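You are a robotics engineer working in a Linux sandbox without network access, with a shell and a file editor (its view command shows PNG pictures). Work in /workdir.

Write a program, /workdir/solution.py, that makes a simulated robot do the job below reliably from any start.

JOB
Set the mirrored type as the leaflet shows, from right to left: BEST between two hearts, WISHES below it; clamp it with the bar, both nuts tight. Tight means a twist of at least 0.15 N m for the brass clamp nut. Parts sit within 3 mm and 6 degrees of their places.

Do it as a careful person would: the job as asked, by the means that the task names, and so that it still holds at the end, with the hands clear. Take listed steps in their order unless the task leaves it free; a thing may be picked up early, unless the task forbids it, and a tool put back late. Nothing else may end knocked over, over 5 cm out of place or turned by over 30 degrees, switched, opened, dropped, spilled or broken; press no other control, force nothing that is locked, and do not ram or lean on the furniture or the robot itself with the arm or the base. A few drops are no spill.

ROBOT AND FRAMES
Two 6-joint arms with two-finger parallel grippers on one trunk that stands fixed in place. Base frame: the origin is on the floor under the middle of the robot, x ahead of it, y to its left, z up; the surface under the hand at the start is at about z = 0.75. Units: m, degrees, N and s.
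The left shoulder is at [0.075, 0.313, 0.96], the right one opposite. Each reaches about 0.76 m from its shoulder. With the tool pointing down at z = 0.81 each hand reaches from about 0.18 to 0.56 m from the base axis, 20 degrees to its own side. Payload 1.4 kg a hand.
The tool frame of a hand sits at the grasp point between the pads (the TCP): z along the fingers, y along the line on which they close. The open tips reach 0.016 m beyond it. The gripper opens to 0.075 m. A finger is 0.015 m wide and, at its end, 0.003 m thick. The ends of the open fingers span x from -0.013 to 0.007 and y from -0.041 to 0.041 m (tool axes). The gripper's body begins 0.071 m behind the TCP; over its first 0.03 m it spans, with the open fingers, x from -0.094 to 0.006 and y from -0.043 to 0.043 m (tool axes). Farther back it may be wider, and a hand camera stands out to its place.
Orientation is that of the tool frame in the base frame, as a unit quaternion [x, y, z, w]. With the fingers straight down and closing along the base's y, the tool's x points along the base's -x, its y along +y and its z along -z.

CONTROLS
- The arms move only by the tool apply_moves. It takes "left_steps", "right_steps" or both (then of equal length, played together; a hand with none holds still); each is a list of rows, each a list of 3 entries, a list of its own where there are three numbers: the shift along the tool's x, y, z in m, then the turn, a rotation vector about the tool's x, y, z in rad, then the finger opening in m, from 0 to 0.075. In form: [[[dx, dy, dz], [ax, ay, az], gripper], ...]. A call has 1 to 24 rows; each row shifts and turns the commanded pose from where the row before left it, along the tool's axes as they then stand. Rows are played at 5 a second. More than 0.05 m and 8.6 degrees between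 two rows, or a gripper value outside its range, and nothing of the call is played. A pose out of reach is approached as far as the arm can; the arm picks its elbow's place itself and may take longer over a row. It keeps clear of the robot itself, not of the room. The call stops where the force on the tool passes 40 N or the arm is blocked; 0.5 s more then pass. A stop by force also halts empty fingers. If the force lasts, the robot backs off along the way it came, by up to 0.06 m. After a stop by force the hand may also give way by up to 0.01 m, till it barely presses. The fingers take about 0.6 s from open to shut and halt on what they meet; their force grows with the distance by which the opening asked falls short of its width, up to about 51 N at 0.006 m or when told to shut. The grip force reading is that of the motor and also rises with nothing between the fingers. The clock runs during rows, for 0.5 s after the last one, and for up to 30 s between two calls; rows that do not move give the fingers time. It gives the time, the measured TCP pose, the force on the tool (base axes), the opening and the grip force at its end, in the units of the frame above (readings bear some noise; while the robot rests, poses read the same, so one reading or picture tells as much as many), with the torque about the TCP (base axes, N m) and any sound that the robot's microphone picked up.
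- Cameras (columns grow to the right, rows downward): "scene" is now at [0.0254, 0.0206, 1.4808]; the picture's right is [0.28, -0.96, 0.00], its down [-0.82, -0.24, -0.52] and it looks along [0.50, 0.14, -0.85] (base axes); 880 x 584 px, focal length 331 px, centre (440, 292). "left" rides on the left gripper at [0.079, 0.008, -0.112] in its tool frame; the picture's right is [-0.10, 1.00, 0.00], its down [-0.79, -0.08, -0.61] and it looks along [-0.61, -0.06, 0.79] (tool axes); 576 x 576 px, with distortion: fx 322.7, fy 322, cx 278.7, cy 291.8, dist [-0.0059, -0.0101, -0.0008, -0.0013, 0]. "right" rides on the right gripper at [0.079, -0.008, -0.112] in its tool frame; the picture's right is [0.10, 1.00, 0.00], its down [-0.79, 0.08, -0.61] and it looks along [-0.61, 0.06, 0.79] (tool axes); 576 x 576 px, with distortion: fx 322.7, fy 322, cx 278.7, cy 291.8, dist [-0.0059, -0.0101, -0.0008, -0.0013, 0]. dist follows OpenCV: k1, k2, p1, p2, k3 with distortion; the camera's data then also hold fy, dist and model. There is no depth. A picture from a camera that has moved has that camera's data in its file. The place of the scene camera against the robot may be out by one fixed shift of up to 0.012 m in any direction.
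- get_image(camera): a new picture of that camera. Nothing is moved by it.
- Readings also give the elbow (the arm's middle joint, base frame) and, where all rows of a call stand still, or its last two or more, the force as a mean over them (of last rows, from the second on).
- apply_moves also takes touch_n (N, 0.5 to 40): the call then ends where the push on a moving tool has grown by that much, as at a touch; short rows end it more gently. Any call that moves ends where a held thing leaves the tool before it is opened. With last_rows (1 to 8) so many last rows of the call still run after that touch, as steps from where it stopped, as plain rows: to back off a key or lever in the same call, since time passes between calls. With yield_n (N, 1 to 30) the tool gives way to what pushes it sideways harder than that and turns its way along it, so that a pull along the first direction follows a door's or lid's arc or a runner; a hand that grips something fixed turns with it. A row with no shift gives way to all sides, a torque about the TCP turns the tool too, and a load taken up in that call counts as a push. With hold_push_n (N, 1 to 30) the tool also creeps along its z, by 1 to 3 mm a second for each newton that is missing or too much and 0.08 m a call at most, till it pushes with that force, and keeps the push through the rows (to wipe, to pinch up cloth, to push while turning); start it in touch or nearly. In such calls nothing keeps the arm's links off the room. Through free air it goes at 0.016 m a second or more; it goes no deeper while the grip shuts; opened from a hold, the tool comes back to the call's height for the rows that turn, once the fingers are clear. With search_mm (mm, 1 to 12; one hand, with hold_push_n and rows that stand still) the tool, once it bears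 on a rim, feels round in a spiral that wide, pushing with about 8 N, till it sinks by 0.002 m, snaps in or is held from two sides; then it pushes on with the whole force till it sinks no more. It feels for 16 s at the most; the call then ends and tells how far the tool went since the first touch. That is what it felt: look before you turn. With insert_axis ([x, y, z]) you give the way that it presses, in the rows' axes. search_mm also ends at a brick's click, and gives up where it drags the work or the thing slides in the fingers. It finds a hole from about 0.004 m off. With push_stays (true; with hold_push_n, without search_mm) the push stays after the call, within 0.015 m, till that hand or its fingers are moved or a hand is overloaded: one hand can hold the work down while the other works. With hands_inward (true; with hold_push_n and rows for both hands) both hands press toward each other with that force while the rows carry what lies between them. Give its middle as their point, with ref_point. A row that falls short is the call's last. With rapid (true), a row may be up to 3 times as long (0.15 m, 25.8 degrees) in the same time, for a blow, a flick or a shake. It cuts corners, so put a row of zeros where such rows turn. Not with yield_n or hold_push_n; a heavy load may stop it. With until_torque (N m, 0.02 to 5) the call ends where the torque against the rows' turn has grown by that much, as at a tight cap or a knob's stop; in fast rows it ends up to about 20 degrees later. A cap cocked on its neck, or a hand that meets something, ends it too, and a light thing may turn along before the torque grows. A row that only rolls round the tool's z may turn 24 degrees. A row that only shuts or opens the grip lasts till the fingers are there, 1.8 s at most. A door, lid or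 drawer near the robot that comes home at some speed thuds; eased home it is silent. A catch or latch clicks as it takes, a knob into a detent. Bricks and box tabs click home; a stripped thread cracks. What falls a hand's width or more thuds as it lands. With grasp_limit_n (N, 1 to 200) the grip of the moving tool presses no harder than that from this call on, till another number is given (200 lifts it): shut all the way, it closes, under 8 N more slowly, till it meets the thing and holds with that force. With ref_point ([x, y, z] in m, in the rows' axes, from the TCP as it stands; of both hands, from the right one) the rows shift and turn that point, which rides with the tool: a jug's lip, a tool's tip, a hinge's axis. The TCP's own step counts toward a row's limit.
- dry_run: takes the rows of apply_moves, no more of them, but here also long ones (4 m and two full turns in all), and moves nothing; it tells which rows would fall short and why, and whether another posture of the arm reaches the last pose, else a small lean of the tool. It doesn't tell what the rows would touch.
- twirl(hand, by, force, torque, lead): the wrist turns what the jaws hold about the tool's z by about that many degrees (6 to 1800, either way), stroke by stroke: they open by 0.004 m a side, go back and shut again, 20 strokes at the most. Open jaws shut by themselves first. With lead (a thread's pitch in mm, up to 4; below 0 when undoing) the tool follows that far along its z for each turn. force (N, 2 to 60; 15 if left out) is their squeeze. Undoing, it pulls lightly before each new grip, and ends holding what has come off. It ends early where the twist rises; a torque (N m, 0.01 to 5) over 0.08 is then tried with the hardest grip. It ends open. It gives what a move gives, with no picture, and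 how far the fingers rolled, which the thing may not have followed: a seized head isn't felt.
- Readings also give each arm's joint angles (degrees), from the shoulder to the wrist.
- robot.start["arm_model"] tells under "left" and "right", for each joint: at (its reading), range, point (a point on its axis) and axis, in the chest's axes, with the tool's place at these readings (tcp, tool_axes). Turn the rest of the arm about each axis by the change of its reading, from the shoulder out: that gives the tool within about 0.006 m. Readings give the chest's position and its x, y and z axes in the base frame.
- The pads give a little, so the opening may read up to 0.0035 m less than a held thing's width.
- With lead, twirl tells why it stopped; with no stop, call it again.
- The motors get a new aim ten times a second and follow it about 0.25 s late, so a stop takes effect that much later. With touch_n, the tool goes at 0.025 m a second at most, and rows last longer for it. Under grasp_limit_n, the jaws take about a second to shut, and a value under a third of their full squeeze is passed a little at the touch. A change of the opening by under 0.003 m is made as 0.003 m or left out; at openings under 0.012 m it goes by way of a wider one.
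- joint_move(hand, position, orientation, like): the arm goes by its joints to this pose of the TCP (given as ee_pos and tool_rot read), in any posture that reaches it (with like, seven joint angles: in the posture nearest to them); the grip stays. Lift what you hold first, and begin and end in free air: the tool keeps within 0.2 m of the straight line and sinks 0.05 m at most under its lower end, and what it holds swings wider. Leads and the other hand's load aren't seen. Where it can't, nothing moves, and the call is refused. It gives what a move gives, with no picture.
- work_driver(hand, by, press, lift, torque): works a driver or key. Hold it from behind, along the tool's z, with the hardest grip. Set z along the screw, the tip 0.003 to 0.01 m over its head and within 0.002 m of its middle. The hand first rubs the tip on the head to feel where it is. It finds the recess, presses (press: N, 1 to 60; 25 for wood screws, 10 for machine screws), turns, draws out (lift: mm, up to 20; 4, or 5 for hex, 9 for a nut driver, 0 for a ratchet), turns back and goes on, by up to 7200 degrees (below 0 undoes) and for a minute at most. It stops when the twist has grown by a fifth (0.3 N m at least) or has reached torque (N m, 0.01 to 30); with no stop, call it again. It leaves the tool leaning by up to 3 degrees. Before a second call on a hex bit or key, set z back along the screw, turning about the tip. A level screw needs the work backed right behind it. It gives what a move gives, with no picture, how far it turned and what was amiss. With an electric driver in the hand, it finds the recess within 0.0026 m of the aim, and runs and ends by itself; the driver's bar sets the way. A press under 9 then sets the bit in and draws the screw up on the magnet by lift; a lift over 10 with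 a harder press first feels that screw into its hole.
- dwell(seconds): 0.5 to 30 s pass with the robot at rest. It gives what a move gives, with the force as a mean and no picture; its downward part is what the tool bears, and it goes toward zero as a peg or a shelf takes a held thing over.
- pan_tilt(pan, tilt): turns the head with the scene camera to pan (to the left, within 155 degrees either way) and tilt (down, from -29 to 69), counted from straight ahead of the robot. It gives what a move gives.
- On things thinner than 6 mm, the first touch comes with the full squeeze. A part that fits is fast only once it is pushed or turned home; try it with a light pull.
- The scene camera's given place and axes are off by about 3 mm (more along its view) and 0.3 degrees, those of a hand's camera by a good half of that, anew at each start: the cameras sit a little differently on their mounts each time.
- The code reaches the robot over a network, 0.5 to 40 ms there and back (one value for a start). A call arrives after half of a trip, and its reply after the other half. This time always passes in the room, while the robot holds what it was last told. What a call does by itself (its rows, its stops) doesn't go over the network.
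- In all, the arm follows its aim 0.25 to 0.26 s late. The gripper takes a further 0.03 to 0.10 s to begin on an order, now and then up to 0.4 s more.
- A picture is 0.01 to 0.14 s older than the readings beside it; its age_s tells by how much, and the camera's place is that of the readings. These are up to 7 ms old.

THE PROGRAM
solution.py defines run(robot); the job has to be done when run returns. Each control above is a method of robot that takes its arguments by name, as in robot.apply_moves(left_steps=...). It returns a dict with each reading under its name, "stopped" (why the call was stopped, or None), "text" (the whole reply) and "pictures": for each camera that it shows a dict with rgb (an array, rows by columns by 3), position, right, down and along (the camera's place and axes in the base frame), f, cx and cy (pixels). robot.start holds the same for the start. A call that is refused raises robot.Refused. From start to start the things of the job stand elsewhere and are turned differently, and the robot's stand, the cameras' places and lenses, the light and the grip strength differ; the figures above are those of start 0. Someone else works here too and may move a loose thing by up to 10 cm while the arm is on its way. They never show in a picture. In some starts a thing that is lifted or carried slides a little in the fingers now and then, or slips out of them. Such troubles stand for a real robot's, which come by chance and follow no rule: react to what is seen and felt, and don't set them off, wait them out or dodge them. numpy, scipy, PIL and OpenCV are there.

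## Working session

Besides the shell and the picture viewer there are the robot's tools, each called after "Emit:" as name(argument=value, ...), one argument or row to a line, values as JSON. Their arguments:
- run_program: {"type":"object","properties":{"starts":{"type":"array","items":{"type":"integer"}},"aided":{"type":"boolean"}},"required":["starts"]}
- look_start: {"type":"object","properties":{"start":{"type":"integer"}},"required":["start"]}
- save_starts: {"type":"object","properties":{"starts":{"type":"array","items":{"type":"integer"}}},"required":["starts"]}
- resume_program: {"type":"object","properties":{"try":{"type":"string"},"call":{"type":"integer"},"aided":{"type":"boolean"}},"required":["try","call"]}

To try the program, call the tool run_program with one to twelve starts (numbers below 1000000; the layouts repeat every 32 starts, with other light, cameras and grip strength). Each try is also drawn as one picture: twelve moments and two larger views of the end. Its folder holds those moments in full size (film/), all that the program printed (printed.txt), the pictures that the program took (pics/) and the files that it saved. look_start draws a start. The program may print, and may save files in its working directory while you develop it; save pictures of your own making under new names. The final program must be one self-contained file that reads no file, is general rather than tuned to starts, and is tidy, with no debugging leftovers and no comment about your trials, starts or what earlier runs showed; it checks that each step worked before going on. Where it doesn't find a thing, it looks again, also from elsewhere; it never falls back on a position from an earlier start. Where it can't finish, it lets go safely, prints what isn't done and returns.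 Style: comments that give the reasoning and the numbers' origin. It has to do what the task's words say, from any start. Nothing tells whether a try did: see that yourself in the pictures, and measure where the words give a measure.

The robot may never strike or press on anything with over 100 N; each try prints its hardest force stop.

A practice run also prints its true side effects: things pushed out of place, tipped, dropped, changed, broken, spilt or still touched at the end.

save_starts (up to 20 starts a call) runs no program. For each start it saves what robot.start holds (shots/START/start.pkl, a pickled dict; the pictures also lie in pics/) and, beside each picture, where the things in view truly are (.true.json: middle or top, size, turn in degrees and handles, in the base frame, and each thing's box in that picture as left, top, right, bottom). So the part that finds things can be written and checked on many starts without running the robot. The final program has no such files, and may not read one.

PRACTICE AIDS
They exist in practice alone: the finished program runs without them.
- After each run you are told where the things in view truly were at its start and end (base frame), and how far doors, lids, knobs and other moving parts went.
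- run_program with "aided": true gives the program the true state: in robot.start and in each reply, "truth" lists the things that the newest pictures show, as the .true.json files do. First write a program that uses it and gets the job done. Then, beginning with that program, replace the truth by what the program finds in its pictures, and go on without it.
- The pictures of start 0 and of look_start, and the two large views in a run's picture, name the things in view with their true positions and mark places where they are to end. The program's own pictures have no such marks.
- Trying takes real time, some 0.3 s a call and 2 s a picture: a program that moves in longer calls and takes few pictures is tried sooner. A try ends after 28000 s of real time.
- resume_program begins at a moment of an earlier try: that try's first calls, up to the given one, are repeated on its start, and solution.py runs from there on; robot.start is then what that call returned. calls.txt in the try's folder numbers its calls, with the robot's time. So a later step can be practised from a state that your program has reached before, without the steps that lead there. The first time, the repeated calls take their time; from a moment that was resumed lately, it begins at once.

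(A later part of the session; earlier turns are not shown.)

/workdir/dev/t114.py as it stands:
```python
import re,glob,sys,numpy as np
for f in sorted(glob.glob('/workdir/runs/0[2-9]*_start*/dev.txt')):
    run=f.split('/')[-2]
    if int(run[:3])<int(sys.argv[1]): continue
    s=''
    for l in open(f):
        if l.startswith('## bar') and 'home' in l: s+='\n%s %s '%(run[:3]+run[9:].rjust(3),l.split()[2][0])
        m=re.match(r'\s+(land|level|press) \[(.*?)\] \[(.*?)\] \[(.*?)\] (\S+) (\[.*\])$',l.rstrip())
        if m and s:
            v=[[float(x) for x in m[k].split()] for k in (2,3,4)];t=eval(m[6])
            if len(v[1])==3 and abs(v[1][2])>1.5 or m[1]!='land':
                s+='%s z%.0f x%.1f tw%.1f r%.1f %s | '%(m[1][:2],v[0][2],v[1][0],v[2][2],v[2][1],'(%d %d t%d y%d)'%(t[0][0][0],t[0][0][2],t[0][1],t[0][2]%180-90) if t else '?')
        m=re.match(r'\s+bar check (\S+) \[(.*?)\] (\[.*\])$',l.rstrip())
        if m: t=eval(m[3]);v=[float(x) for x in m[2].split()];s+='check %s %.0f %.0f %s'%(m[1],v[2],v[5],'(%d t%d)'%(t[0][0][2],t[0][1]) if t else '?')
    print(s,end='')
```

```bash
cd /workdir && cat dev/devlog.py
```

```text
import pickle, builtins
_LOG=[];_JOB=[]
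_TXT=open('dev.txt','w',buffering=1)
def dbg(*a):
    with np.printoptions(precision=2,suppress=True,linewidth=200): print(*a,file=_TXT)
_look=Hand.look
_vinit=View.__init__;_RGB=[None]
def _vi(self,p,*a): _vinit(self,p,*a);_RGB[0]=np.asarray(p['rgb'])
View.__init__=_vi
def _logged_look(self,*a,**k):
    v=_look(self,*a,**k)
    v.index=len(_LOG)
    rec=dict(hand=self.name,camera=v.camera.copy(),tool=v.tool.copy(),given=v.given,q=v.q,gap=self.opening,errors=self.errors.copy(),mount=self.mount,focal=v.focal,centre=v.centre,dist=v.dist,tag=getattr(self,'tag',''),clock=self.reply['clock'],truth=self.reply.get('truth'))
    if _JOB: rec['parts']=[(type(p).__name__,p.pose.copy(),p.glyph) for p in _JOB[0].world.parts]+([(type(self.part).__name__,v.tool@inv(self.grip),self.part.glyph)] if self.part is not None else [])
    if _JOB: rec['seen']=_JOB[0].world.seen
    rec['grip']=self.grip if self.part is not None else None;rec['width']=self.width
    _LOG.append(None)
    rec['png']=cv2.imencode('.png',_RGB[0][:400,:,::-1],[cv2.IMWRITE_PNG_COMPRESSION,1])[1]
    with open('views.pkl','ab') as f: pickle.dump(rec,f)
    rec.pop('png')
    return v
Hand.look=_logged_look
import os
def dev_job(robot):
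    job=Job(robot);H,C=dev_setup(robot,{h.name:h for h in job.hands});job.world=World(C);_JOB.append(job)
    return job
def dev_setup(robot,H=None):
    """calibration cached per start"""
    key='/workdir/dev/cache/%s.pkl'%'_'.join('%.4f'%x for x in list(robot.start['pictures']['left']['position'])+list(robot.start['pictures']['scene']['position']))
    H=H or {n:Hand(robot,n) for n in HANDS}
    for h in H.values(): h.play(h.swing(h.q,h.joints(h.parking)[0]));h.parked=True
    if os.path.exists(key):
        C,st=pickle.load(open(key,'rb'))
        for n in HANDS: H[n].errors,H[n].samples=st[n];H[n].margin=TRAVEL_MARGIN
    else:
        C=find_chase(robot)
        for h in H.values(): h.tag='calib'; calibrate(h,World(C)); h.park(World(C)); h.tag=''; dbg(h.name,len(h.samples),np.degrees(h.errors[:6]),h.errors[6:9]*1000,np.degrees(h.errors[9:12]),h.errors[12:15]*1000)
        pickle.dump((C,{n:(H[n].errors,H[n].samples) for n in HANDS}),open('cache_'+os.path.basename(key),'wb'))
    pickle.dump(dict(C=C),open('C.pkl','wb'))
    return H,C
_play=Hand.play
def _logged_play(self,*a,**k):
    r=_play(self,*a,**k)
    with open('moves.pkl','ab') as f: pickle.dump(dict(hand=self.name,q=self.q,cmd=inverse(self.name,self.command)[0],F=self.reply[self.name+'_ft_force'],M=self.reply[self.name+'_ft_torque'],stopped=self.reply["stopped"],tag=getattr(self,'tag',''),clock=self.reply['clock'],gap=self.opening),f)
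    return r
Hand.play=_logged_play

CH=np.array([(.455,.04),(.505,.04),(.505,-.01),(.505,-.11),(.505,.09),(.455,.09),(.555,-.06)])
def true_chase(C): return np.append(CH[np.argmin(np.linalg.norm(CH-C[:2,3],axis=1))],CHASE_Z)
def truth_of(hand,C,k,reach=.015):
    P=true_chase(C)+POCKETS[k]+[0,0,.009]
    tr=[t for t in hand.reply.get('truth') or [] if 'block' in t['name'] and 'centre' in t and np.linalg.norm(np.array(t['centre'])-P)<reach]
    return [(t['name'].split()[-3],((np.array(t['centre'])-P)*1000).round().astype(int).tolist(),t['tilt'],t['yaw']) for t in tr]
def note(hand,tag,chase,k):
    rel=inv(chase)@hand.pose@inv(hand.grip)
    tr=[t for t in truth_of(hand,chase,k,.04) if np.linalg.norm(np.array(t[1])-(rel[:3,3]-seat(k)[:3,3])*1000)<9]
    dbg('   '+tag.ljust(6),((apply(rel,CORNER)-POCKETS[k]-CORNER*[1,1,0])*1000).round(1),'rot',np.degrees(rotvec(rel[:3,:3])).round(1),*[('err',(np.array(t[1])-(rel[:3,3]-seat(k)[:3,3])*1000).round(1).tolist(),t[1:]) for t in tr])

import types
def truth(hand,word):
    c=true_chase(_JOB[0].world.chase)
    return [(((np.array(t['centre'])-c)*1000).round().astype(int).tolist(),t['tilt'],t['yaw']) for t in hand.reply.get('truth') or [] if word in t['name'] and 'centre' in t]

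def checkpoint(job,name):
    st=dict(hands=[{k:v for k,v in h.__dict__.items() if k not in('robot','blank','part','reply')}|dict(part=None if h.part is None else (type(h.part).__name__,h.part.__dict__)) for h in job.hands],
            parts=[(type(p).__name__,p.__dict__) for p in job.world.parts],searches=job.searches,name=name,C=job.world.chase,seen=job.world.seen,clock=max(h.reply['clock'] for h in job.hands),
            start={'pictures':{h.name:dict(f=h.blank.focal[0],fy=h.blank.focal[1],cx=h.blank.centre[0]+.5,cy=h.blank.centre[1]+.5,dist=h.blank.dist,right=h.blank.given[:3,0],down=h.blank.given[:3,1],along=h.blank.given[:3,2],position=h.blank.given[:3,3]) for h in job.hands},
                   **{h.name+'_ee_pos':h.blank.tool[:3,3] for h in job.hands},**{h.name+'_tool_rot':Rotation.from_matrix(h.blank.tool[:3,:3]).as_quat() for h in job.hands}})
    pickle.dump(st,open('cp_%s.pkl'%name,'wb'));dbg('CHECKPOINT',name,'t=%.1f'%st['clock'])
def dev_restore(robot,force=None):
    import glob
    best=None
    for f in sorted(glob.glob('/workdir/runs/*/cp_*.pkl')):
        st=pickle.load(open(f,'rb'))
        if abs(st['clock']-robot.start['clock'])<.3 and all(np.linalg.norm(h['command'][:3,3]-robot.start[h['name']+'_ee_pos'])<.02 for h in st['hands']): best=st;dbg('restored',f)
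    st=pickle.load(open(force,'rb')) if force else best
    for p in st['start']['pictures'].values(): p.setdefault('rgb',np.zeros((576,576,3),np.uint8))
    job=Job(types.SimpleNamespace(start=st['start']));job.robot=robot
    def mk(kind,d):
        p=globals()[kind](None);p.__dict__.update(d);return p
    W=job.world=World(st['C']);W.seen=st['seen'];W.parts=[mk(*p) for p in st['parts']]
    pickle.dump(dict(C=st['C']),open('C.pkl','wb'))
    for h,d in zip(job.hands,st['hands']):
        h.__dict__.update(d);h.robot=robot;h.reply=robot.start;h.part=None if d['part'] is None else mk(*d['part'])
        if not h.parked: job.busy=h
    job.searches=st.get('searches',1);job.stage=st.get('name')
    _JOB.append(job);return job
```

```bash
cd /workdir/dev && python3 t114.py 32 | cut -c1-250
```

```text
032 20 l la z14 x-2.8 tw-0.4 r-0.1 (-1 33 t9 y0) | le z2 x-3.6 tw-0.5 r0.3 (-1 11 t3 y0) | pr z2 x-3.3 tw-0.5 r0.3 (-1 10 t2 y0) | check 0.75 3 3 (6 t0)
032 21 r la z20 x-0.8 tw0.0 r-0.2 (1 40 t9 y0) | la z10 x-0.8 tw-0.1 r-0.5 (-2 28 t8 y0) | le z2 x-2.4 tw0.1 r-0.7 (-1 11 t3 y0) | pr z2 x-1.6 tw-0.0 r-0.4 (-1 8 t3 y0) | check 0.80 3 2 (6 t0)
032 23 l la z15 x-0.7 tw-0.2 r-0.5 (0 32 t9 y1) | le z6 x0.9 tw0.2 r0.2 (0 21 t8 y0) | pr z5 x1.2 tw0.2 r0.3 (0 21 t8 y0) | check 0.71 1 5 (6 t0)
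032 25 l la z13 x-1.1 tw-0.2 r-0.6 (-1 30 t8 y0) | le z3 x-1.3 tw-0.2 r-0.3 (-1 8 t2 y0) | pr z3 x-1.1 tw-0.2 r-0.1 (-1 8 t1 y0) | check 0.77 2 2 (6 t0)
032 26 l la z24 x1.1 tw0.1 r-0.2 (2 42 t9 y0) | la z13 x-0.8 tw0.1 r0.5 (-2 31 t8 y0) | le z2 x-0.9 tw0.2 r0.8 (-1 7 t1 y0) | pr z1 x-1.0 tw0.1 r0.8 (-1 7 t1 y0) | check 0.75 0 3 (6 t0)
032 27 l la z14 x-2.5 tw-0.2 r0.2 (-1 32 t9 y0) | le z3 x-3.5 tw-0.3 r0.3 (-1 9 t2 y0) | pr z2 x-2.8 tw-0.1 r0.4 (-1 8 t2 y0) | check 0.76 1 3 (6 t0)
032 28 l la z14 x-1.1 tw-0.2 r-0.2 (-1 31 t8 y0) | le z2 x-1.9 tw-0.3 r0.1 (-1 8 t1 y0) | pr z2 x-1.9 tw-0.3 r0.0 (-1 7 t1 y0) | check 0.79 1 3 (6 t0)
032 29 l la z16 x-0.8 tw-0.0 r-0.6 (-2 33 t8 y-1) | le z9 x0.7 tw0.4 r-0.3 (-1 32 t11 y0) | pr z9 x-0.3 tw0.1 r0.1 (-1 32 t11 y0) | check 0.51 6 22 (30 t12)
032 29 l la z11 x1.1 tw0.2 r0.2 (0 28 t7 y0) | le z3 x0.7 tw0.1 r0.1 (-1 9 t2 y0) | pr z3 x-0.1 tw-0.1 r0.1 (-1 7 t1 y0) | check 0.75 5 6 (6 t0)
032 31 l la z13 x1.4 tw0.3 r0.1 (-1 33 t9 y0) | le z4 x0.2 tw0.2 r0.4 (0 22 t7 y0) | pr z1 x0.6 tw0.3 r0.5 (0 21 t8 y1) | check 0.68 1 3 (6 t0)
033 18 r la z18 x0.3 tw0.0 r0.3 (0 38 t17 y0) | le z12 x-2.1 tw0.3 r0.1 (-1 22 t15 y0) | pr z11 x-0.7 tw-0.1 r0.2 (0 19 t14 y0) | check 0.72 3 2 (6 t0)
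033 30 l la z21 x-0.2 tw-0.0 r-0.2 (0 40 t8 y0) | la z12 x0.4 tw0.1 r-0.3 (-1 26 t8 y0) | le z7 x-0.0 tw0.0 r0.2 (-1 12 t2 y0) | pr z7 x-1.0 tw-0.3 r0.1 (-1 11 t1 y0) | check 0.78 7 4 (6 t0)
033 35 l la z21 x0.7 tw-0.2 r-0.3 (2 42 t10 y0) | la z21 x0.2 tw0.1 r-0.2 (1 41 t10 y0) | la z20 x1.0 tw0.1 r-0.2 (1 42 t10 y0) | la z12 x-2.2 tw0.0 r0.1 (-1 32 t10 y0) | le z2 x-2.2 tw-0.1 r0.3 (-1 8 t5 y0) | pr z1 x-1.4 tw-0.0 r0.1 (0 8 t4 y0) | ch
033 36 l la z21 x0.5 tw-0.1 r-0.1 (-1 40 t9 y0) | la z21 x1.0 tw0.1 r-0.3 (0 41 t9 y1) | la z21 x-1.0 tw-0.2 r-0.5 (-2 35 t6 y0) | la z20 x0.5 tw0.1 r-0.0 (-1 36 t6 y0) | la z13 x0.2 tw0.1 r-0.3 (-2 27 t5 y0) | le z2 x0.8 tw0.3 r0.2 (-2 7 t1 y0) | pr
033 41 r la z12 x-1.2 tw-0.1 r-0.4 (-1 31 t8 y0) | le z0 x-1.2 tw-0.1 r-0.5 (-1 7 t3 y0) | pr z0 x-1.6 tw-0.0 r-0.1 (-1 7 t2 y0) | check 0.73 2 2 (6 t0)
033 42 l la z13 x-2.4 tw-0.3 r-0.0 (-2 33 t10 y0) | le z3 x-1.2 tw0.1 r0.3 (-1 23 t9 y0) | pr z3 x-1.1 tw-0.0 r0.1 (-1 23 t9 y0) | check 0.71 3 5 (6 t0)
033 48 l 
033 48 l la z21 x0.3 tw-0.1 r-0.2 (-1 41 t9 y0) | la z13 x-0.5 tw-0.0 r-0.3 (-2 30 t8 y0) | le z2 x-1.2 tw-0.2 r0.1 (-1 7 t3 y0) | pr z2 x-0.4 tw-0.2 r-0.1 (-1 7 t2 y0) | check 0.77 2 3 (6 t0)
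033 50 r la z18 x-1.4 tw0.3 r0.5 (-1 34 t17 y0) | le z16 x-0.1 tw0.3 r0.9 (-1 21 t14 y0) | pr z14 x0.5 tw0.1 r0.8 (-1 20 t13 y0) | la z25 x3.6 tw0.0 r0.9 (2 40 t15 y0) | la z22 x3.5 tw-0.1 r0.9 (2 38 t14 y0) | la z15 x1.7 tw-0.0 r0.3 (-1 30 t14 y0) |
033 54 r 
033 54 r 
033 54 r 
033 54 r 
033 54 r 
033 54 r 
033 54 r 
033 54 r 
033 54 r 
033 56 l 
036 65 l la z21 x1.5 tw0.3 r-0.3 (1 41 t9 y1) | la z22 x0.2 tw-0.2 r-0.2 (-1 40 t8 y0) | la z23 x-2.1 tw-0.0 r-0.1 (-4 40 t8 y0) | la z22 x-2.4 tw-0.1 r0.2 (-4 41 t8 y0) | la z21 x-0.3 tw-0.3 r-0.2 (-1 40 t8 y0) | la z12 x3.1 tw0.5 r0.1 (0 28 t7 y1) 
036 66 l la z13 x-1.0 tw0.0 r0.3 (-2 29 t8 y0) | le z3 x-1.4 tw0.0 r0.4 (-1 8 t2 y0) | pr z3 x-0.5 tw0.2 r0.3 (0 7 t1 y0) | check 0.73 2 2 (6 t0)
036 67 l la z14 x0.4 tw-0.1 r-0.5 (-3 40 t12 y-1) | le z8 x0.7 tw0.2 r0.4 (-1 31 t10 y0) | pr z7 x0.3 tw0.1 r0.2 (-2 32 t11 y0) | check 0.80 1 3 (6 t0)
036 68 l la z14 x0.2 tw0.0 r-0.6 (-1 33 t8 y0) | le z1 x-0.7 tw0.0 r-0.6 (-1 9 t2 y0) | pr z1 x0.8 tw0.1 r-0.4 (-1 8 t2 y0) | check 0.71 4 -1 (6 t0)
036 73 r la z22 x-0.2 tw0.0 r0.2 (-1 42 t9 y0) | la z13 x-1.8 tw0.2 r0.2 (-2 31 t8 y0) | le z2 x-1.1 tw-0.0 r-0.1 (-1 8 t3 y0) | pr z1 x-1.4 tw-0.1 r-0.1 (-1 7 t2 y0) | check 0.79 0 4 (6 t0)
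036 74 l la z13 x-1.3 tw-0.0 r0.2 (-3 32 t8 y-1) | le z8 x-0.6 tw0.3 r0.4 (-1 32 t11 y0) | pr z8 x-1.9 tw-0.0 r0.4 (-2 32 t11 y0) | check 0.76 2 2 (6 t0)
036 82 r la z17 x-0.5 tw0.0 r-0.0 (0 34 t22 y0) | le z16 x-1.6 tw0.4 r-0.1 (0 19 t20 y0) | pr z15 x-1.4 tw0.2 r-0.3 (0 19 t20 y0) | la z18 x-2.0 tw0.1 r-0.4 (-1 28 t20 y0) | le z17 x-2.2 tw0.2 r-0.5 (0 19 t19 y0) | pr z17 x-1.1 tw-0.1 r-0.4 (0 19 t19
036 83 r la z15 x0.1 tw0.2 r0.0 (-2 32 t9 y0) | le z13 x0.8 tw0.1 r-0.4 (0 31 t9 y0) | pr z10 x1.0 tw-0.2 r-0.5 (0 31 t11 y0) | check 0.45 -2 12 (23 t22)
036 86 r 
036 86 r 
036 86 r la z22 x-0.0 tw-0.1 r-0.1 (-1 40 t9 y-1) | la z13 x-0.6 tw0.1 r-0.1 (-1 31 t8 y0) | le z2 x-1.1 tw0.1 r-0.3 (-1 7 t4 y0) | pr z1 x-0.4 tw0.0 r-0.2 (-1 7 t4 y0) | check 0.74 4 2 (6 t0)
036 88 l la z22 x0.6 tw0.1 r-0.1 (-1 42 t9 y0) | la z14 x-0.4 tw0.0 r-0.1 (-2 31 t8 y0) | le z2 x0.5 tw0.3 r0.5 (-1 7 t2 y0) | pr z1 x0.5 tw0.4 r0.3 (-1 7 t1 y0) | check 0.76 2 2 (6 t0)
037 83 r la z14 x0.8 tw-0.0 r0.1 (-1 31 t9 y0) | le z7 x-4.3 tw1.3 r-0.1 (-4 21 t8 y2) | pr z6 x0.5 tw-0.0 r0.1 (-2 21 t9 y1) | 
037 83 r la z12 x-0.1 tw0.1 r0.1 (-2 27 t8 y0) | le z6 x-1.2 tw0.7 r-0.7 (-1 10 t2 y0) | pr z5 x0.4 tw0.3 r-0.1 (-1 9 t2 y0) | 
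037 83 r la z14 x0.3 tw-0.1 r0.2 (-1 31 t8 y0) | le z3 x-1.6 tw0.6 r-1.2 (-1 11 t4 y0) | pr z3 x0.4 tw-0.0 r-0.2 (-1 10 t4 y0) | 
037 83 r 
037 83 r la z13 x-0.7 tw0.4 r0.1 (-2 31 t10 y0) | le z7 x-5.9 tw1.6 r-0.6 (-5 28 t12 y2) | pr z7 x-1.4 tw0.3 r-0.4 (-3 28 t12 y1) | 
038 83 r 
038 83 r la z15 x1.1 tw0.1 r0.5 (-1 32 t12 y0) | le z6 x-0.1 tw0.2 r-0.3 (-1 13 t8 y0) | pr z6 x-0.8 tw0.3 r-0.1 (-1 11 t8 y0) | 
038 83 r la z15 x0.9 tw0.1 r0.2 (-1 31 t9 y0) | le z4 x2.0 tw-0.2 r-0.7 (0 16 t6 y0) | pr z4 x0.7 tw0.1 r-0.4 (0 13 t5 y0) | 
038 83 r 
038 83 r la z13 x0.1 tw0.1 r0.4 (-1 29 t8 y0) | le z4 x0.6 tw-0.1 r-0.0 (-1 8 t3 y0) | pr z4 x0.8 tw-0.2 r0.4 (-1 7 t2 y0) | 
038 83 r la z13 x0.6 tw-0.0 r0.0 (-1 28 t8 y0) | le z4 x-1.4 tw0.3 r-0.3 (-1 8 t2 y0) | pr z3 x0.5 tw-0.1 r-0.2 (-1 7 t2 y0) | 
038 83 r la z23 x0.1 tw0.0 r0.1 (-4 41 t9 y0) | la z14 x1.6 tw0.1 r0.5 (-2 31 t8 y0) | le z3 x1.8 tw0.1 r-0.2 (-1 21 t8 y0) | pr z3 x2.8 tw0.0 r-0.1 (-1 21 t8 y0) | 
038 83 r la z14 x0.6 tw0.1 r0.1 (-1 31 t8 y0) | le z2 x1.0 tw-0.2 r-0.2 (-1 7 t1 y0) | pr z2 x0.7 tw-0.1 r-0.2 (-1 8 t2 y0) | 
039 83 r la z15 x-0.3 tw0.2 r0.5 (-1 31 t9 y0) | le z7 x0.5 tw0.0 r-0.8 (0 21 t9 y0) | pr z7 x0.6 tw-0.1 r-0.3 (-1 19 t8 y0) | check 0.86 -4 -3 (0 t0)
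039 83 r la z18 x-0.8 tw0.2 r0.3 (-2 35 t11 y0) | le z5 x-0.8 tw0.2 r-0.1 (-1 9 t7 y0) | pr z4 x-0.5 tw0.1 r0.2 (-1 8 t7 y0) | check 0.78 3 4 (6 t0)
040 83 r la z13 x0.7 tw0.0 r0.1 (-1 28 t9 y0) | le z5 x-0.3 tw0.1 r0.1 (-1 10 t3 y0) | pr z5 x0.1 tw0.1 r0.4 (-1 8 t2 y0) | check 0.81 25 24 (28 t0)
040 83 l la z15 x0.6 tw0.1 r-0.1 (-1 32 t8 y0) | le z2 x-1.4 tw-0.2 r0.2 (-2 8 t2 y0) | pr z2 x-0.8 tw-0.1 r0.4 (-1 7 t2 y0) | check 0.79 -12 -11 (-8 t0)
040 83 l check 0.79 -12 -12 (-8 t0)check 0.83 -12 -11 (-8 t0)
040 83 l la z20 x-0.1 tw0.1 r0.0 (-2 38 t7 y0) | la z12 x0.8 tw0.1 r0.2 (-1 29 t6 y0) | le z1 x-0.2 tw-0.0 r0.8 (-1 6 t0 y0) | pr z0 x-0.1 tw-0.0 r0.8 (-1 6 t0 y0) | check 0.81 27 26 (28 t0)
040 83 l la z15 x1.3 tw0.3 r-0.2 (0 33 t9 y1) | le z5 x0.2 tw0.1 r0.2 (0 27 t11 y1) | pr z4 x0.4 tw0.3 r0.3 (1 27 t11 y1) | check 0.80 -12 -11 (-8 t180)
040 83 l la z14 x-0.6 tw-0.1 r0.2 (-2 33 t172 y0) | le z1 x-0.8 tw0.0 r0.1 (-1 7 t178 y0) | pr z0 x-1.4 tw-0.0 r0.6 (-1 7 t178 y0) | check 0.60 -12 -13 (-2 t90)check 0.60 -12 -12 (-2 t90)check 0.60 -12 -13 (-2 t90)check 0.53 -4 -4 (-2 t90)
040 83 l check 0.63 -16 -16 (-2 t90)check 0.55 -21 -21 (-2 t90)check 0.54 -4 -4 (-2 t90)check 0.59 -17 -17 (-2 t90)check 0.58 -16 -17 (-2 t90)check 0.86 -4 -4 (0 t0)
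041101 l la z25 x-2.1 tw-0.4 r0.4 (-3 42 t9 y0) | la z13 x0.2 tw-0.1 r-0.1 (-2 30 t7 y0) | le z3 x1.2 tw0.2 r0.4 (-1 21 t8 y0) | pr z3 x0.8 tw0.1 r0.5 (-2 21 t8 y0) | check 0.77 1 28 (20 t12)check 0.80 -21 -21 (-17 t180)
041101 l la z22 x0.4 tw-0.0 r-0.1 (1 40 t172 y0) | la z23 x0.3 tw0.1 r-0.3 (1 40 t172 y0) | la z22 x-1.8 tw-0.2 r-0.3 (0 39 t173 y0) | la z12 x-1.4 tw0.1 r0.4 (0 29 t173 y1) | le z2 x-3.2 tw-0.3 r0.7 (-1 6 t180 y0) | pr z2 x-2.9 tw-0.3 r0.6 (-1 6 t17
041103 l la z14 x1.0 tw0.0 r-0.4 (-2 33 t8 y0) | le z3 x0.5 tw0.1 r0.5 (-1 9 t2 y0) | pr z3 x0.8 tw0.3 r0.3 (-1 8 t1 y0) | check 0.69 1 1 (6 t0)check 0.79 -4 -4 (0 t0)
041107 r la z22 x0.5 tw-0.1 r-0.0 (0 40 t8 y0) | la z22 x-0.0 tw-0.1 r0.1 (0 39 t8 y0) | la z14 x-1.6 tw0.2 r0.3 (-2 30 t8 y0) | le z3 x-2.6 tw0.2 r-0.4 (-1 7 t2 y0) | pr z3 x-2.0 tw-0.0 r-0.6 (-1 6 t2 y0) | check 0.70 3 2 (6 t0)check 0.79 -4 -3 (0 t
041108 l la z14 x-1.2 tw-0.2 r-0.6 (-1 30 t8 y0) | le z4 x-1.6 tw-0.4 r-0.3 (-1 7 t1 y0) | pr z3 x-1.3 tw-0.4 r-0.1 (-1 6 t1 y0) | check 0.77 2 3 (6 t0)check 0.79 -4 -3 (0 t0)
041109 l la z24 x-1.1 tw-0.2 r0.6 (0 42 t9 y0) | la z22 x-0.3 tw0.1 r0.5 (1 41 t9 y1) | la z22 x1.6 tw-0.0 r-0.1 (2 41 t9 y0) | la z22 x-0.8 tw-0.0 r0.2 (0 40 t8 y0) | la z22 x1.0 tw-0.0 r0.2 (2 41 t9 y1) | la z22 x-2.7 tw-0.1 r0.1 (-2 41 t9 y0) | la
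041109 l la z14 x-0.7 tw0.1 r0.3 (-1 30 t9 y0) | le z4 x-1.9 tw-0.1 r0.3 (-1 8 t2 y0) | pr z4 x-1.6 tw0.0 r0.7 (-1 8 t2 y0) | check 0.78 3 4 (6 t0)check 0.81 -4 -4 (0 t0)
041110 r la z24 x1.1 tw0.0 r0.5 (3 42 t9 y0) | la z21 x-0.4 tw0.1 r-0.1 (2 39 t8 y0) | la z14 x-1.9 tw0.0 r-0.1 (-1 31 t8 y0) | le z2 x-3.6 tw0.2 r-0.3 (-1 8 t2 y0) | pr z1 x-2.8 tw-0.0 r-0.5 (-1 7 t2 y0) | check 0.79 1 1 (6 t0)check 0.83 -4 -3 (0 t0
041111 r la z13 x-1.1 tw0.2 r-0.1 (-2 29 t8 y0) | le z6 x-0.9 tw-0.0 r-0.4 (-2 21 t8 y0) | pr z5 x-0.4 tw-0.1 r-0.4 (-2 21 t9 y0) | check 0.60 3 24 (20 t12)
041111 l la z7 x-4.7 tw0.2 r1.6 (-6 39 t14 y1) | le z-7 x-11.9 tw0.1 r1.3 (-12 10 t6 y1) | pr z-12 x-13.1 tw0.5 r2.1 (-14 2 t5 y1) | check 0.35 8 22 (-8 t0)check 0.73 -12 -12 (-8 t0)check 0.74 -12 -12 (-8 t0)check 0.69 -12 -12 (-8 t0)check 0.73 -12 -
041 96 l la z23 x1.4 tw0.3 r-0.1 (1 42 t9 y0) | la z22 x-0.1 tw-0.1 r0.4 (0 41 t9 y0) | la z23 x-2.5 tw-0.3 r0.1 (-2 41 t9 y0) | la z23 x2.3 tw0.2 r0.1 (2 42 t9 y0) | la z23 x-0.8 tw0.0 r0.1 (-1 42 t9 y0) | la z23 x3.5 tw0.2 r0.1 (4 42 t9 y1) | la z1
```

```bash
cd /workdir/dev && cat > t120.py <<'E'
import re,glob,sys,pickle,numpy as np
for f in sorted(glob.glob('/workdir/runs/0[3-9]*_start*/dev.txt')):
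    run=f.split('/')[-2]
    if int(run[:3])<int(sys.argv[1]): continue
    s='';n=0
    for l in open(f):
        if l.startswith('## bar') and 'home' in l: h=l.split()[2][0]
        m=re.match(r'\s+(land|level|press) \[(.*?)\] \[(.*?)\] \[(.*?)\] (\S+) (\[.*\])$',l.rstrip())
        if m:
            v=[[float(x) for x in m[k].split()] for k in (2,3,4)];t=eval(m[6])
            x='%s z%4.1f p%5.1f x%4.1f/%4.1f (z%2d t%2d) '%(m[1][:2],v[0][2],-v[2][0],v[0][0],v[1][0],t[0][0][2],t[0][1]) if t else '?'
            if m[1]=='land': s=x
            else: s+=x
            if m[1]=='press' and n<6: n+=1;print(run[:3],run[9:].rjust(3),h,s,'CAUGHT' if t and t[0][0][2]>17 else '')
E
python3 t120.py 32
```

```text
032  20 l la z14.2 p  8.3 x-1.1/-2.8 (z33 t 9) le z 2.2 p  2.1 x-1.8/-3.6 (z11 t 3) pr z 2.4 p  1.2 x-1.6/-3.3 (z10 t 2)  
032  21 r la z10.1 p  7.2 x-1.4/-0.8 (z28 t 8) le z 1.9 p  1.7 x-2.0/-2.4 (z11 t 3) pr z 1.8 p  0.1 x-1.8/-1.6 (z 8 t 3)  
032  23 l la z15.1 p  8.8 x 0.1/-0.7 (z32 t 9) le z 5.5 p  3.2 x 0.2/ 0.9 (z21 t 8) pr z 5.3 p  1.9 x 0.6/ 1.2 (z21 t 8)  CAUGHT
032  25 l la z13.1 p  8.0 x-0.0/-1.1 (z30 t 8) le z 2.8 p  1.4 x-0.4/-1.3 (z 8 t 2) pr z 2.5 p  1.0 x-0.4/-1.1 (z 8 t 1)  
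032  26 l la z13.3 p  7.6 x-1.4/-0.8 (z31 t 8) le z 2.2 p  0.7 x-1.5/-0.9 (z 7 t 1) pr z 1.5 p  0.2 x-1.2/-1.0 (z 7 t 1)  
032  27 l la z13.9 p  8.5 x-1.8/-2.5 (z32 t 9) le z 2.7 p  1.9 x-2.5/-3.5 (z 9 t 2) pr z 1.9 p  1.2 x-2.3/-2.8 (z 8 t 2)  
032  28 l la z13.8 p  7.9 x-0.5/-1.1 (z31 t 8) le z 1.9 p  1.1 x-0.9/-1.9 (z 8 t 1) pr z 2.1 p  0.5 x-0.6/-1.9 (z 7 t 1)  
032  29 l la z15.9 p  7.8 x-0.6/-0.8 (z33 t 8) le z 9.4 p  2.7 x-0.7/ 0.7 (z32 t11) pr z 9.2 p  1.3 x-0.8/-0.3 (z32 t11)  CAUGHT
032  29 l la z11.0 p  7.2 x 0.4/ 1.1 (z28 t 7) le z 3.3 p  1.0 x 0.3/ 0.7 (z 9 t 2) pr z 3.2 p  0.0 x 0.2/-0.1 (z 7 t 1)  
032  31 l la z13.1 p  8.1 x 0.2/ 1.4 (z33 t 9) le z 4.1 p  1.8 x-0.6/ 0.2 (z22 t 7) pr z 1.3 p  0.7 x-0.4/ 0.6 (z21 t 8)  CAUGHT
033  18 r la z18.3 p  8.1 x 0.5/ 0.3 (z38 t17) le z11.9 p  2.2 x-1.1/-2.1 (z22 t15) pr z11.1 p  0.9 x-1.0/-0.7 (z19 t14)  CAUGHT
033  30 l la z11.7 p  7.5 x 0.2/ 0.4 (z26 t 8) le z 7.0 p  1.9 x-0.1/-0.0 (z12 t 2) pr z 6.9 p  0.9 x 0.0/-1.0 (z11 t 1)  
033  35 l la z12.4 p  7.6 x-2.4/-2.2 (z32 t10) le z 1.8 p  1.0 x-1.9/-2.2 (z 8 t 5) pr z 1.4 p  0.5 x-1.2/-1.4 (z 8 t 4)  
033  36 l la z13.3 p  7.5 x-0.0/ 0.2 (z27 t 5) le z 1.5 p  0.9 x-0.1/ 0.8 (z 7 t 1) pr z 0.9 p  0.2 x 0.3/ 0.8 (z 6 t 1)  
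033  41 r la z11.7 p  7.6 x-1.6/-1.2 (z31 t 8) le z 0.4 p  1.2 x-1.4/-1.2 (z 7 t 3) pr z 0.2 p  0.4 x-1.7/-1.6 (z 7 t 2)  
033  42 l la z13.1 p  8.6 x-1.1/-2.4 (z33 t10) le z 3.2 p  3.1 x-1.5/-1.2 (z23 t 9) pr z 3.0 p  1.6 x-1.1/-1.1 (z23 t 9)  CAUGHT
033  48 l la z12.9 p  7.5 x-0.2/-0.5 (z30 t 8) le z 2.2 p  0.7 x-0.4/-1.2 (z 7 t 3) pr z 1.6 p  0.0 x 0.3/-0.4 (z 7 t 2)  
033  50 r la z17.8 p  8.6 x 0.0/-1.4 (z34 t17) le z15.9 p  2.5 x 0.9/-0.1 (z21 t14) pr z14.5 p  1.7 x 1.0/ 0.5 (z20 t13)  CAUGHT
033  50 r la z15.3 p  8.0 x 1.8/ 1.7 (z30 t14) le z12.8 p  1.4 x 1.6/ 0.4 (z17 t12) pr z 2.9 p  0.5 x 0.6/ 1.0 (z 8 t 3)  
036  65 l la z12.3 p  7.4 x 1.3/ 3.1 (z28 t 7) le z 1.5 p  1.4 x 0.9/ 1.2 (z 8 t 2) pr z 1.8 p  0.4 x 0.7/ 1.7 (z 7 t 1)  
036  66 l la z13.1 p  8.2 x-1.1/-1.0 (z29 t 8) le z 3.1 p  1.4 x-1.4/-1.4 (z 8 t 2) pr z 2.9 p  1.0 x-1.3/-0.5 (z 7 t 1)  
036  67 l la z14.3 p  8.0 x 0.7/ 0.4 (z40 t12) le z 8.3 p  3.4 x 0.0/ 0.7 (z31 t10) pr z 6.5 p  1.8 x 0.1/ 0.3 (z32 t11)  CAUGHT
036  68 l la z13.9 p  8.1 x 0.3/ 0.2 (z33 t 8) le z 1.4 p  1.4 x-0.8/-0.7 (z 9 t 2) pr z 1.4 p  0.7 x 0.2/ 0.8 (z 8 t 2)  
036  73 r la z13.2 p  7.5 x-0.8/-1.8 (z31 t 8) le z 1.7 p  1.3 x-1.1/-1.1 (z 8 t 3) pr z 1.4 p  0.3 x-1.7/-1.4 (z 7 t 2)  
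036  74 l la z12.8 p  8.0 x-1.3/-1.3 (z32 t 8) le z 8.5 p  3.4 x-1.9/-0.6 (z32 t11) pr z 8.5 p  1.3 x-1.9/-1.9 (z32 t11)  CAUGHT
036  82 r la z17.4 p  8.1 x-0.5/-0.5 (z34 t22) le z15.8 p  3.1 x-0.2/-1.6 (z19 t20) pr z15.2 p  1.8 x-0.8/-1.4 (z19 t20)  CAUGHT
036  82 r la z18.5 p  8.6 x-1.6/-2.0 (z28 t20) le z17.4 p  3.5 x-1.6/-2.2 (z19 t19) pr z17.1 p  1.9 x-1.6/-1.1 (z19 t19)  CAUGHT
036  82 r la z19.3 p  8.7 x-1.0/-2.0 (z24 t18) le z 7.9 p  2.7 x-2.3/-2.8 (z 9 t10) pr z 7.9 p  1.4 x-2.3/-1.4 (z 9 t 9)  
036  83 r la z14.5 p  7.9 x 0.7/ 0.1 (z32 t 9) le z13.3 p  3.8 x 1.1/ 0.8 (z31 t 9) pr z 9.9 p  2.3 x 0.3/ 1.0 (z31 t11)  CAUGHT
036  86 r la z13.3 p  8.0 x-0.1/-0.6 (z31 t 8) le z 1.9 p  1.0 x-0.8/-1.1 (z 7 t 4) pr z 1.4 p  0.1 x-0.4/-0.4 (z 7 t 4)  
036  88 l la z13.7 p  7.6 x-0.4/-0.4 (z31 t 8) le z 2.0 p  0.9 x-0.6/ 0.5 (z 7 t 2) pr z 1.2 p  0.2 x-0.9/ 0.5 (z 7 t 1)  
037  83 r la z14.2 p  8.3 x 0.7/ 0.8 (z31 t 9) le z 6.9 p  2.1 x 0.7/-4.3 (z21 t 8) pr z 6.3 p  1.3 x 0.5/ 0.5 (z21 t 9)  CAUGHT
037  83 r la z11.9 p  7.7 x 0.1/-0.1 (z27 t 8) le z 5.5 p  1.6 x 1.4/-1.2 (z10 t 2) pr z 5.3 p  0.7 x 1.6/ 0.4 (z 9 t 2)  
037  83 r la z14.3 p  8.1 x 0.1/ 0.3 (z31 t 8) le z 2.9 p  1.8 x 0.4/-1.6 (z11 t 4) pr z 3.3 p  0.9 x 0.4/ 0.4 (z10 t 4)  
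037  83 r la z13.4 p  8.2 x 0.9/-0.7 (z31 t10) le z 7.1 p  2.5 x 0.2/-5.9 (z28 t12) pr z 6.8 p  1.7 x-0.4/-1.4 (z28 t12)  CAUGHT
038  83 r la z14.7 p  8.0 x 1.6/ 1.1 (z32 t12) le z 5.8 p  2.3 x 0.5/-0.1 (z13 t 8) pr z 5.6 p  1.1 x 0.3/-0.8 (z11 t 8)  
038  83 r la z14.8 p  7.8 x 1.2/ 0.9 (z31 t 9) le z 4.1 p  2.7 x 1.3/ 2.0 (z16 t 6) pr z 4.3 p  0.5 x 1.0/ 0.7 (z13 t 5)  
038  83 r la z13.1 p  7.8 x 0.5/ 0.1 (z29 t 8) le z 3.6 p  1.6 x 0.1/ 0.6 (z 8 t 3) pr z 4.1 p  0.5 x-0.0/ 0.8 (z 7 t 2)  
038  83 r la z12.6 p  7.9 x 0.5/ 0.6 (z28 t 8) le z 3.5 p  1.4 x-0.2/-1.4 (z 8 t 2) pr z 3.4 p  0.7 x 0.2/ 0.5 (z 7 t 2)  
038  83 r la z14.2 p  7.8 x 2.3/ 1.6 (z31 t 8) le z 3.1 p  1.3 x 2.2/ 1.8 (z21 t 8) pr z 3.4 p  0.1 x 3.0/ 2.8 (z21 t 8)  CAUGHT
038  83 r la z13.8 p  8.1 x 1.0/ 0.6 (z31 t 8) le z 2.2 p  1.2 x 0.2/ 1.0 (z 7 t 1) pr z 1.6 p  0.6 x 0.3/ 0.7 (z 8 t 2)  
039  83 r la z15.4 p  8.2 x 0.6/-0.3 (z31 t 9) le z 7.0 p  2.6 x 0.5/ 0.5 (z21 t 9) pr z 7.3 p  1.0 x 0.0/ 0.6 (z19 t 8)  CAUGHT
039  83 r la z17.8 p  8.1 x 0.2/-0.8 (z35 t11) le z 4.6 p  1.4 x 0.1/-0.8 (z 9 t 7) pr z 4.2 p  0.6 x-0.1/-0.5 (z 8 t 7)  
040  83 r la z13.2 p  8.0 x 0.8/ 0.7 (z28 t 9) le z 5.4 p  1.9 x 0.2/-0.3 (z10 t 3) pr z 5.3 p  0.8 x 0.4/ 0.1 (z 8 t 2)  
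040  83 l la z14.8 p  8.1 x 0.4/ 0.6 (z32 t 8) le z 2.1 p  1.6 x-0.6/-1.4 (z 8 t 2) pr z 1.7 p  0.9 x-0.4/-0.8 (z 7 t 2)  
040  83 l la z12.5 p  7.7 x 0.5/ 0.8 (z29 t 6) le z 0.8 p  0.8 x-0.2/-0.2 (z 6 t 0) pr z 0.1 p -0.1 x 0.1/-0.1 (z 6 t 0)  
040  83 l la z14.6 p  8.2 x 0.2/ 1.3 (z33 t 9) le z 5.3 p  1.7 x-0.4/ 0.2 (z27 t11) pr z 4.5 p  0.9 x-0.6/ 0.4 (z27 t11)  CAUGHT
040  83 l la z14.0 p  8.0 x-0.2/-0.6 (z33 t172) le z 0.6 p  1.0 x-0.9/-0.8 (z 7 t178) pr z 0.2 p  0.5 x-1.4/-1.4 (z 7 t178)  
041 101 l la z13.4 p  7.5 x 0.6/ 0.2 (z30 t 7) le z 3.1 p  1.6 x 0.3/ 1.2 (z21 t 8) pr z 2.6 p  0.7 x 0.6/ 0.8 (z21 t 8)  CAUGHT
041 101 l la z11.8 p  8.2 x-1.8/-1.4 (z29 t173) le z 2.3 p  0.8 x-2.2/-3.2 (z 6 t180) pr z 1.7 p  0.4 x-1.8/-2.9 (z 6 t179)  
041 103 l la z14.5 p  8.3 x 0.9/ 1.0 (z33 t 8) le z 2.9 p  1.5 x-0.1/ 0.5 (z 9 t 2) pr z 2.8 p  0.5 x-0.2/ 0.8 (z 8 t 1)  
041 107 r la z14.4 p  7.8 x-0.8/-1.6 (z30 t 8) le z 3.3 p  1.5 x-1.9/-2.6 (z 7 t 2) pr z 3.4 p  0.6 x-2.2/-2.0 (z 6 t 2)  
041 108 l la z13.6 p  8.2 x-0.2/-1.2 (z30 t 8) le z 3.5 p  1.1 x-0.1/-1.6 (z 7 t 1) pr z 3.3 p  0.6 x 0.1/-1.3 (z 6 t 1)  
041 109 l la z14.3 p  8.2 x-1.0/-0.7 (z30 t 9) le z 4.1 p  1.7 x-1.6/-1.9 (z 8 t 2) pr z 3.9 p  0.7 x-1.7/-1.6 (z 8 t 2)  
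041 110 r la z13.8 p  8.0 x-1.8/-1.9 (z31 t 8) le z 1.9 p  1.3 x-2.8/-3.6 (z 8 t 2) pr z 1.2 p  0.5 x-3.0/-2.8 (z 7 t 2)  
041 111 r la z12.9 p  8.2 x-0.4/-1.1 (z29 t 8) le z 5.6 p  2.6 x-1.0/-0.9 (z21 t 8) pr z 4.8 p  1.5 x-0.8/-0.4 (z21 t 9)  CAUGHT
041 111 l la z 6.5 p  7.2 x-5.9/-4.7 (z39 t14) le z-7.0 p -0.8 x-12.1/-11.9 (z10 t 6) pr z-12.2 p -2.7 x-14.7/-13.1 (z 2 t 5)  
041  96 l la z13.2 p  7.8 x-0.4/ 0.0 (z31 t 9) le z 4.5 p  1.2 x-0.9/-1.3 (z11 t 2) pr z 3.8 p  0.1 x-1.2/-1.6 (z 9 t 2)  
```

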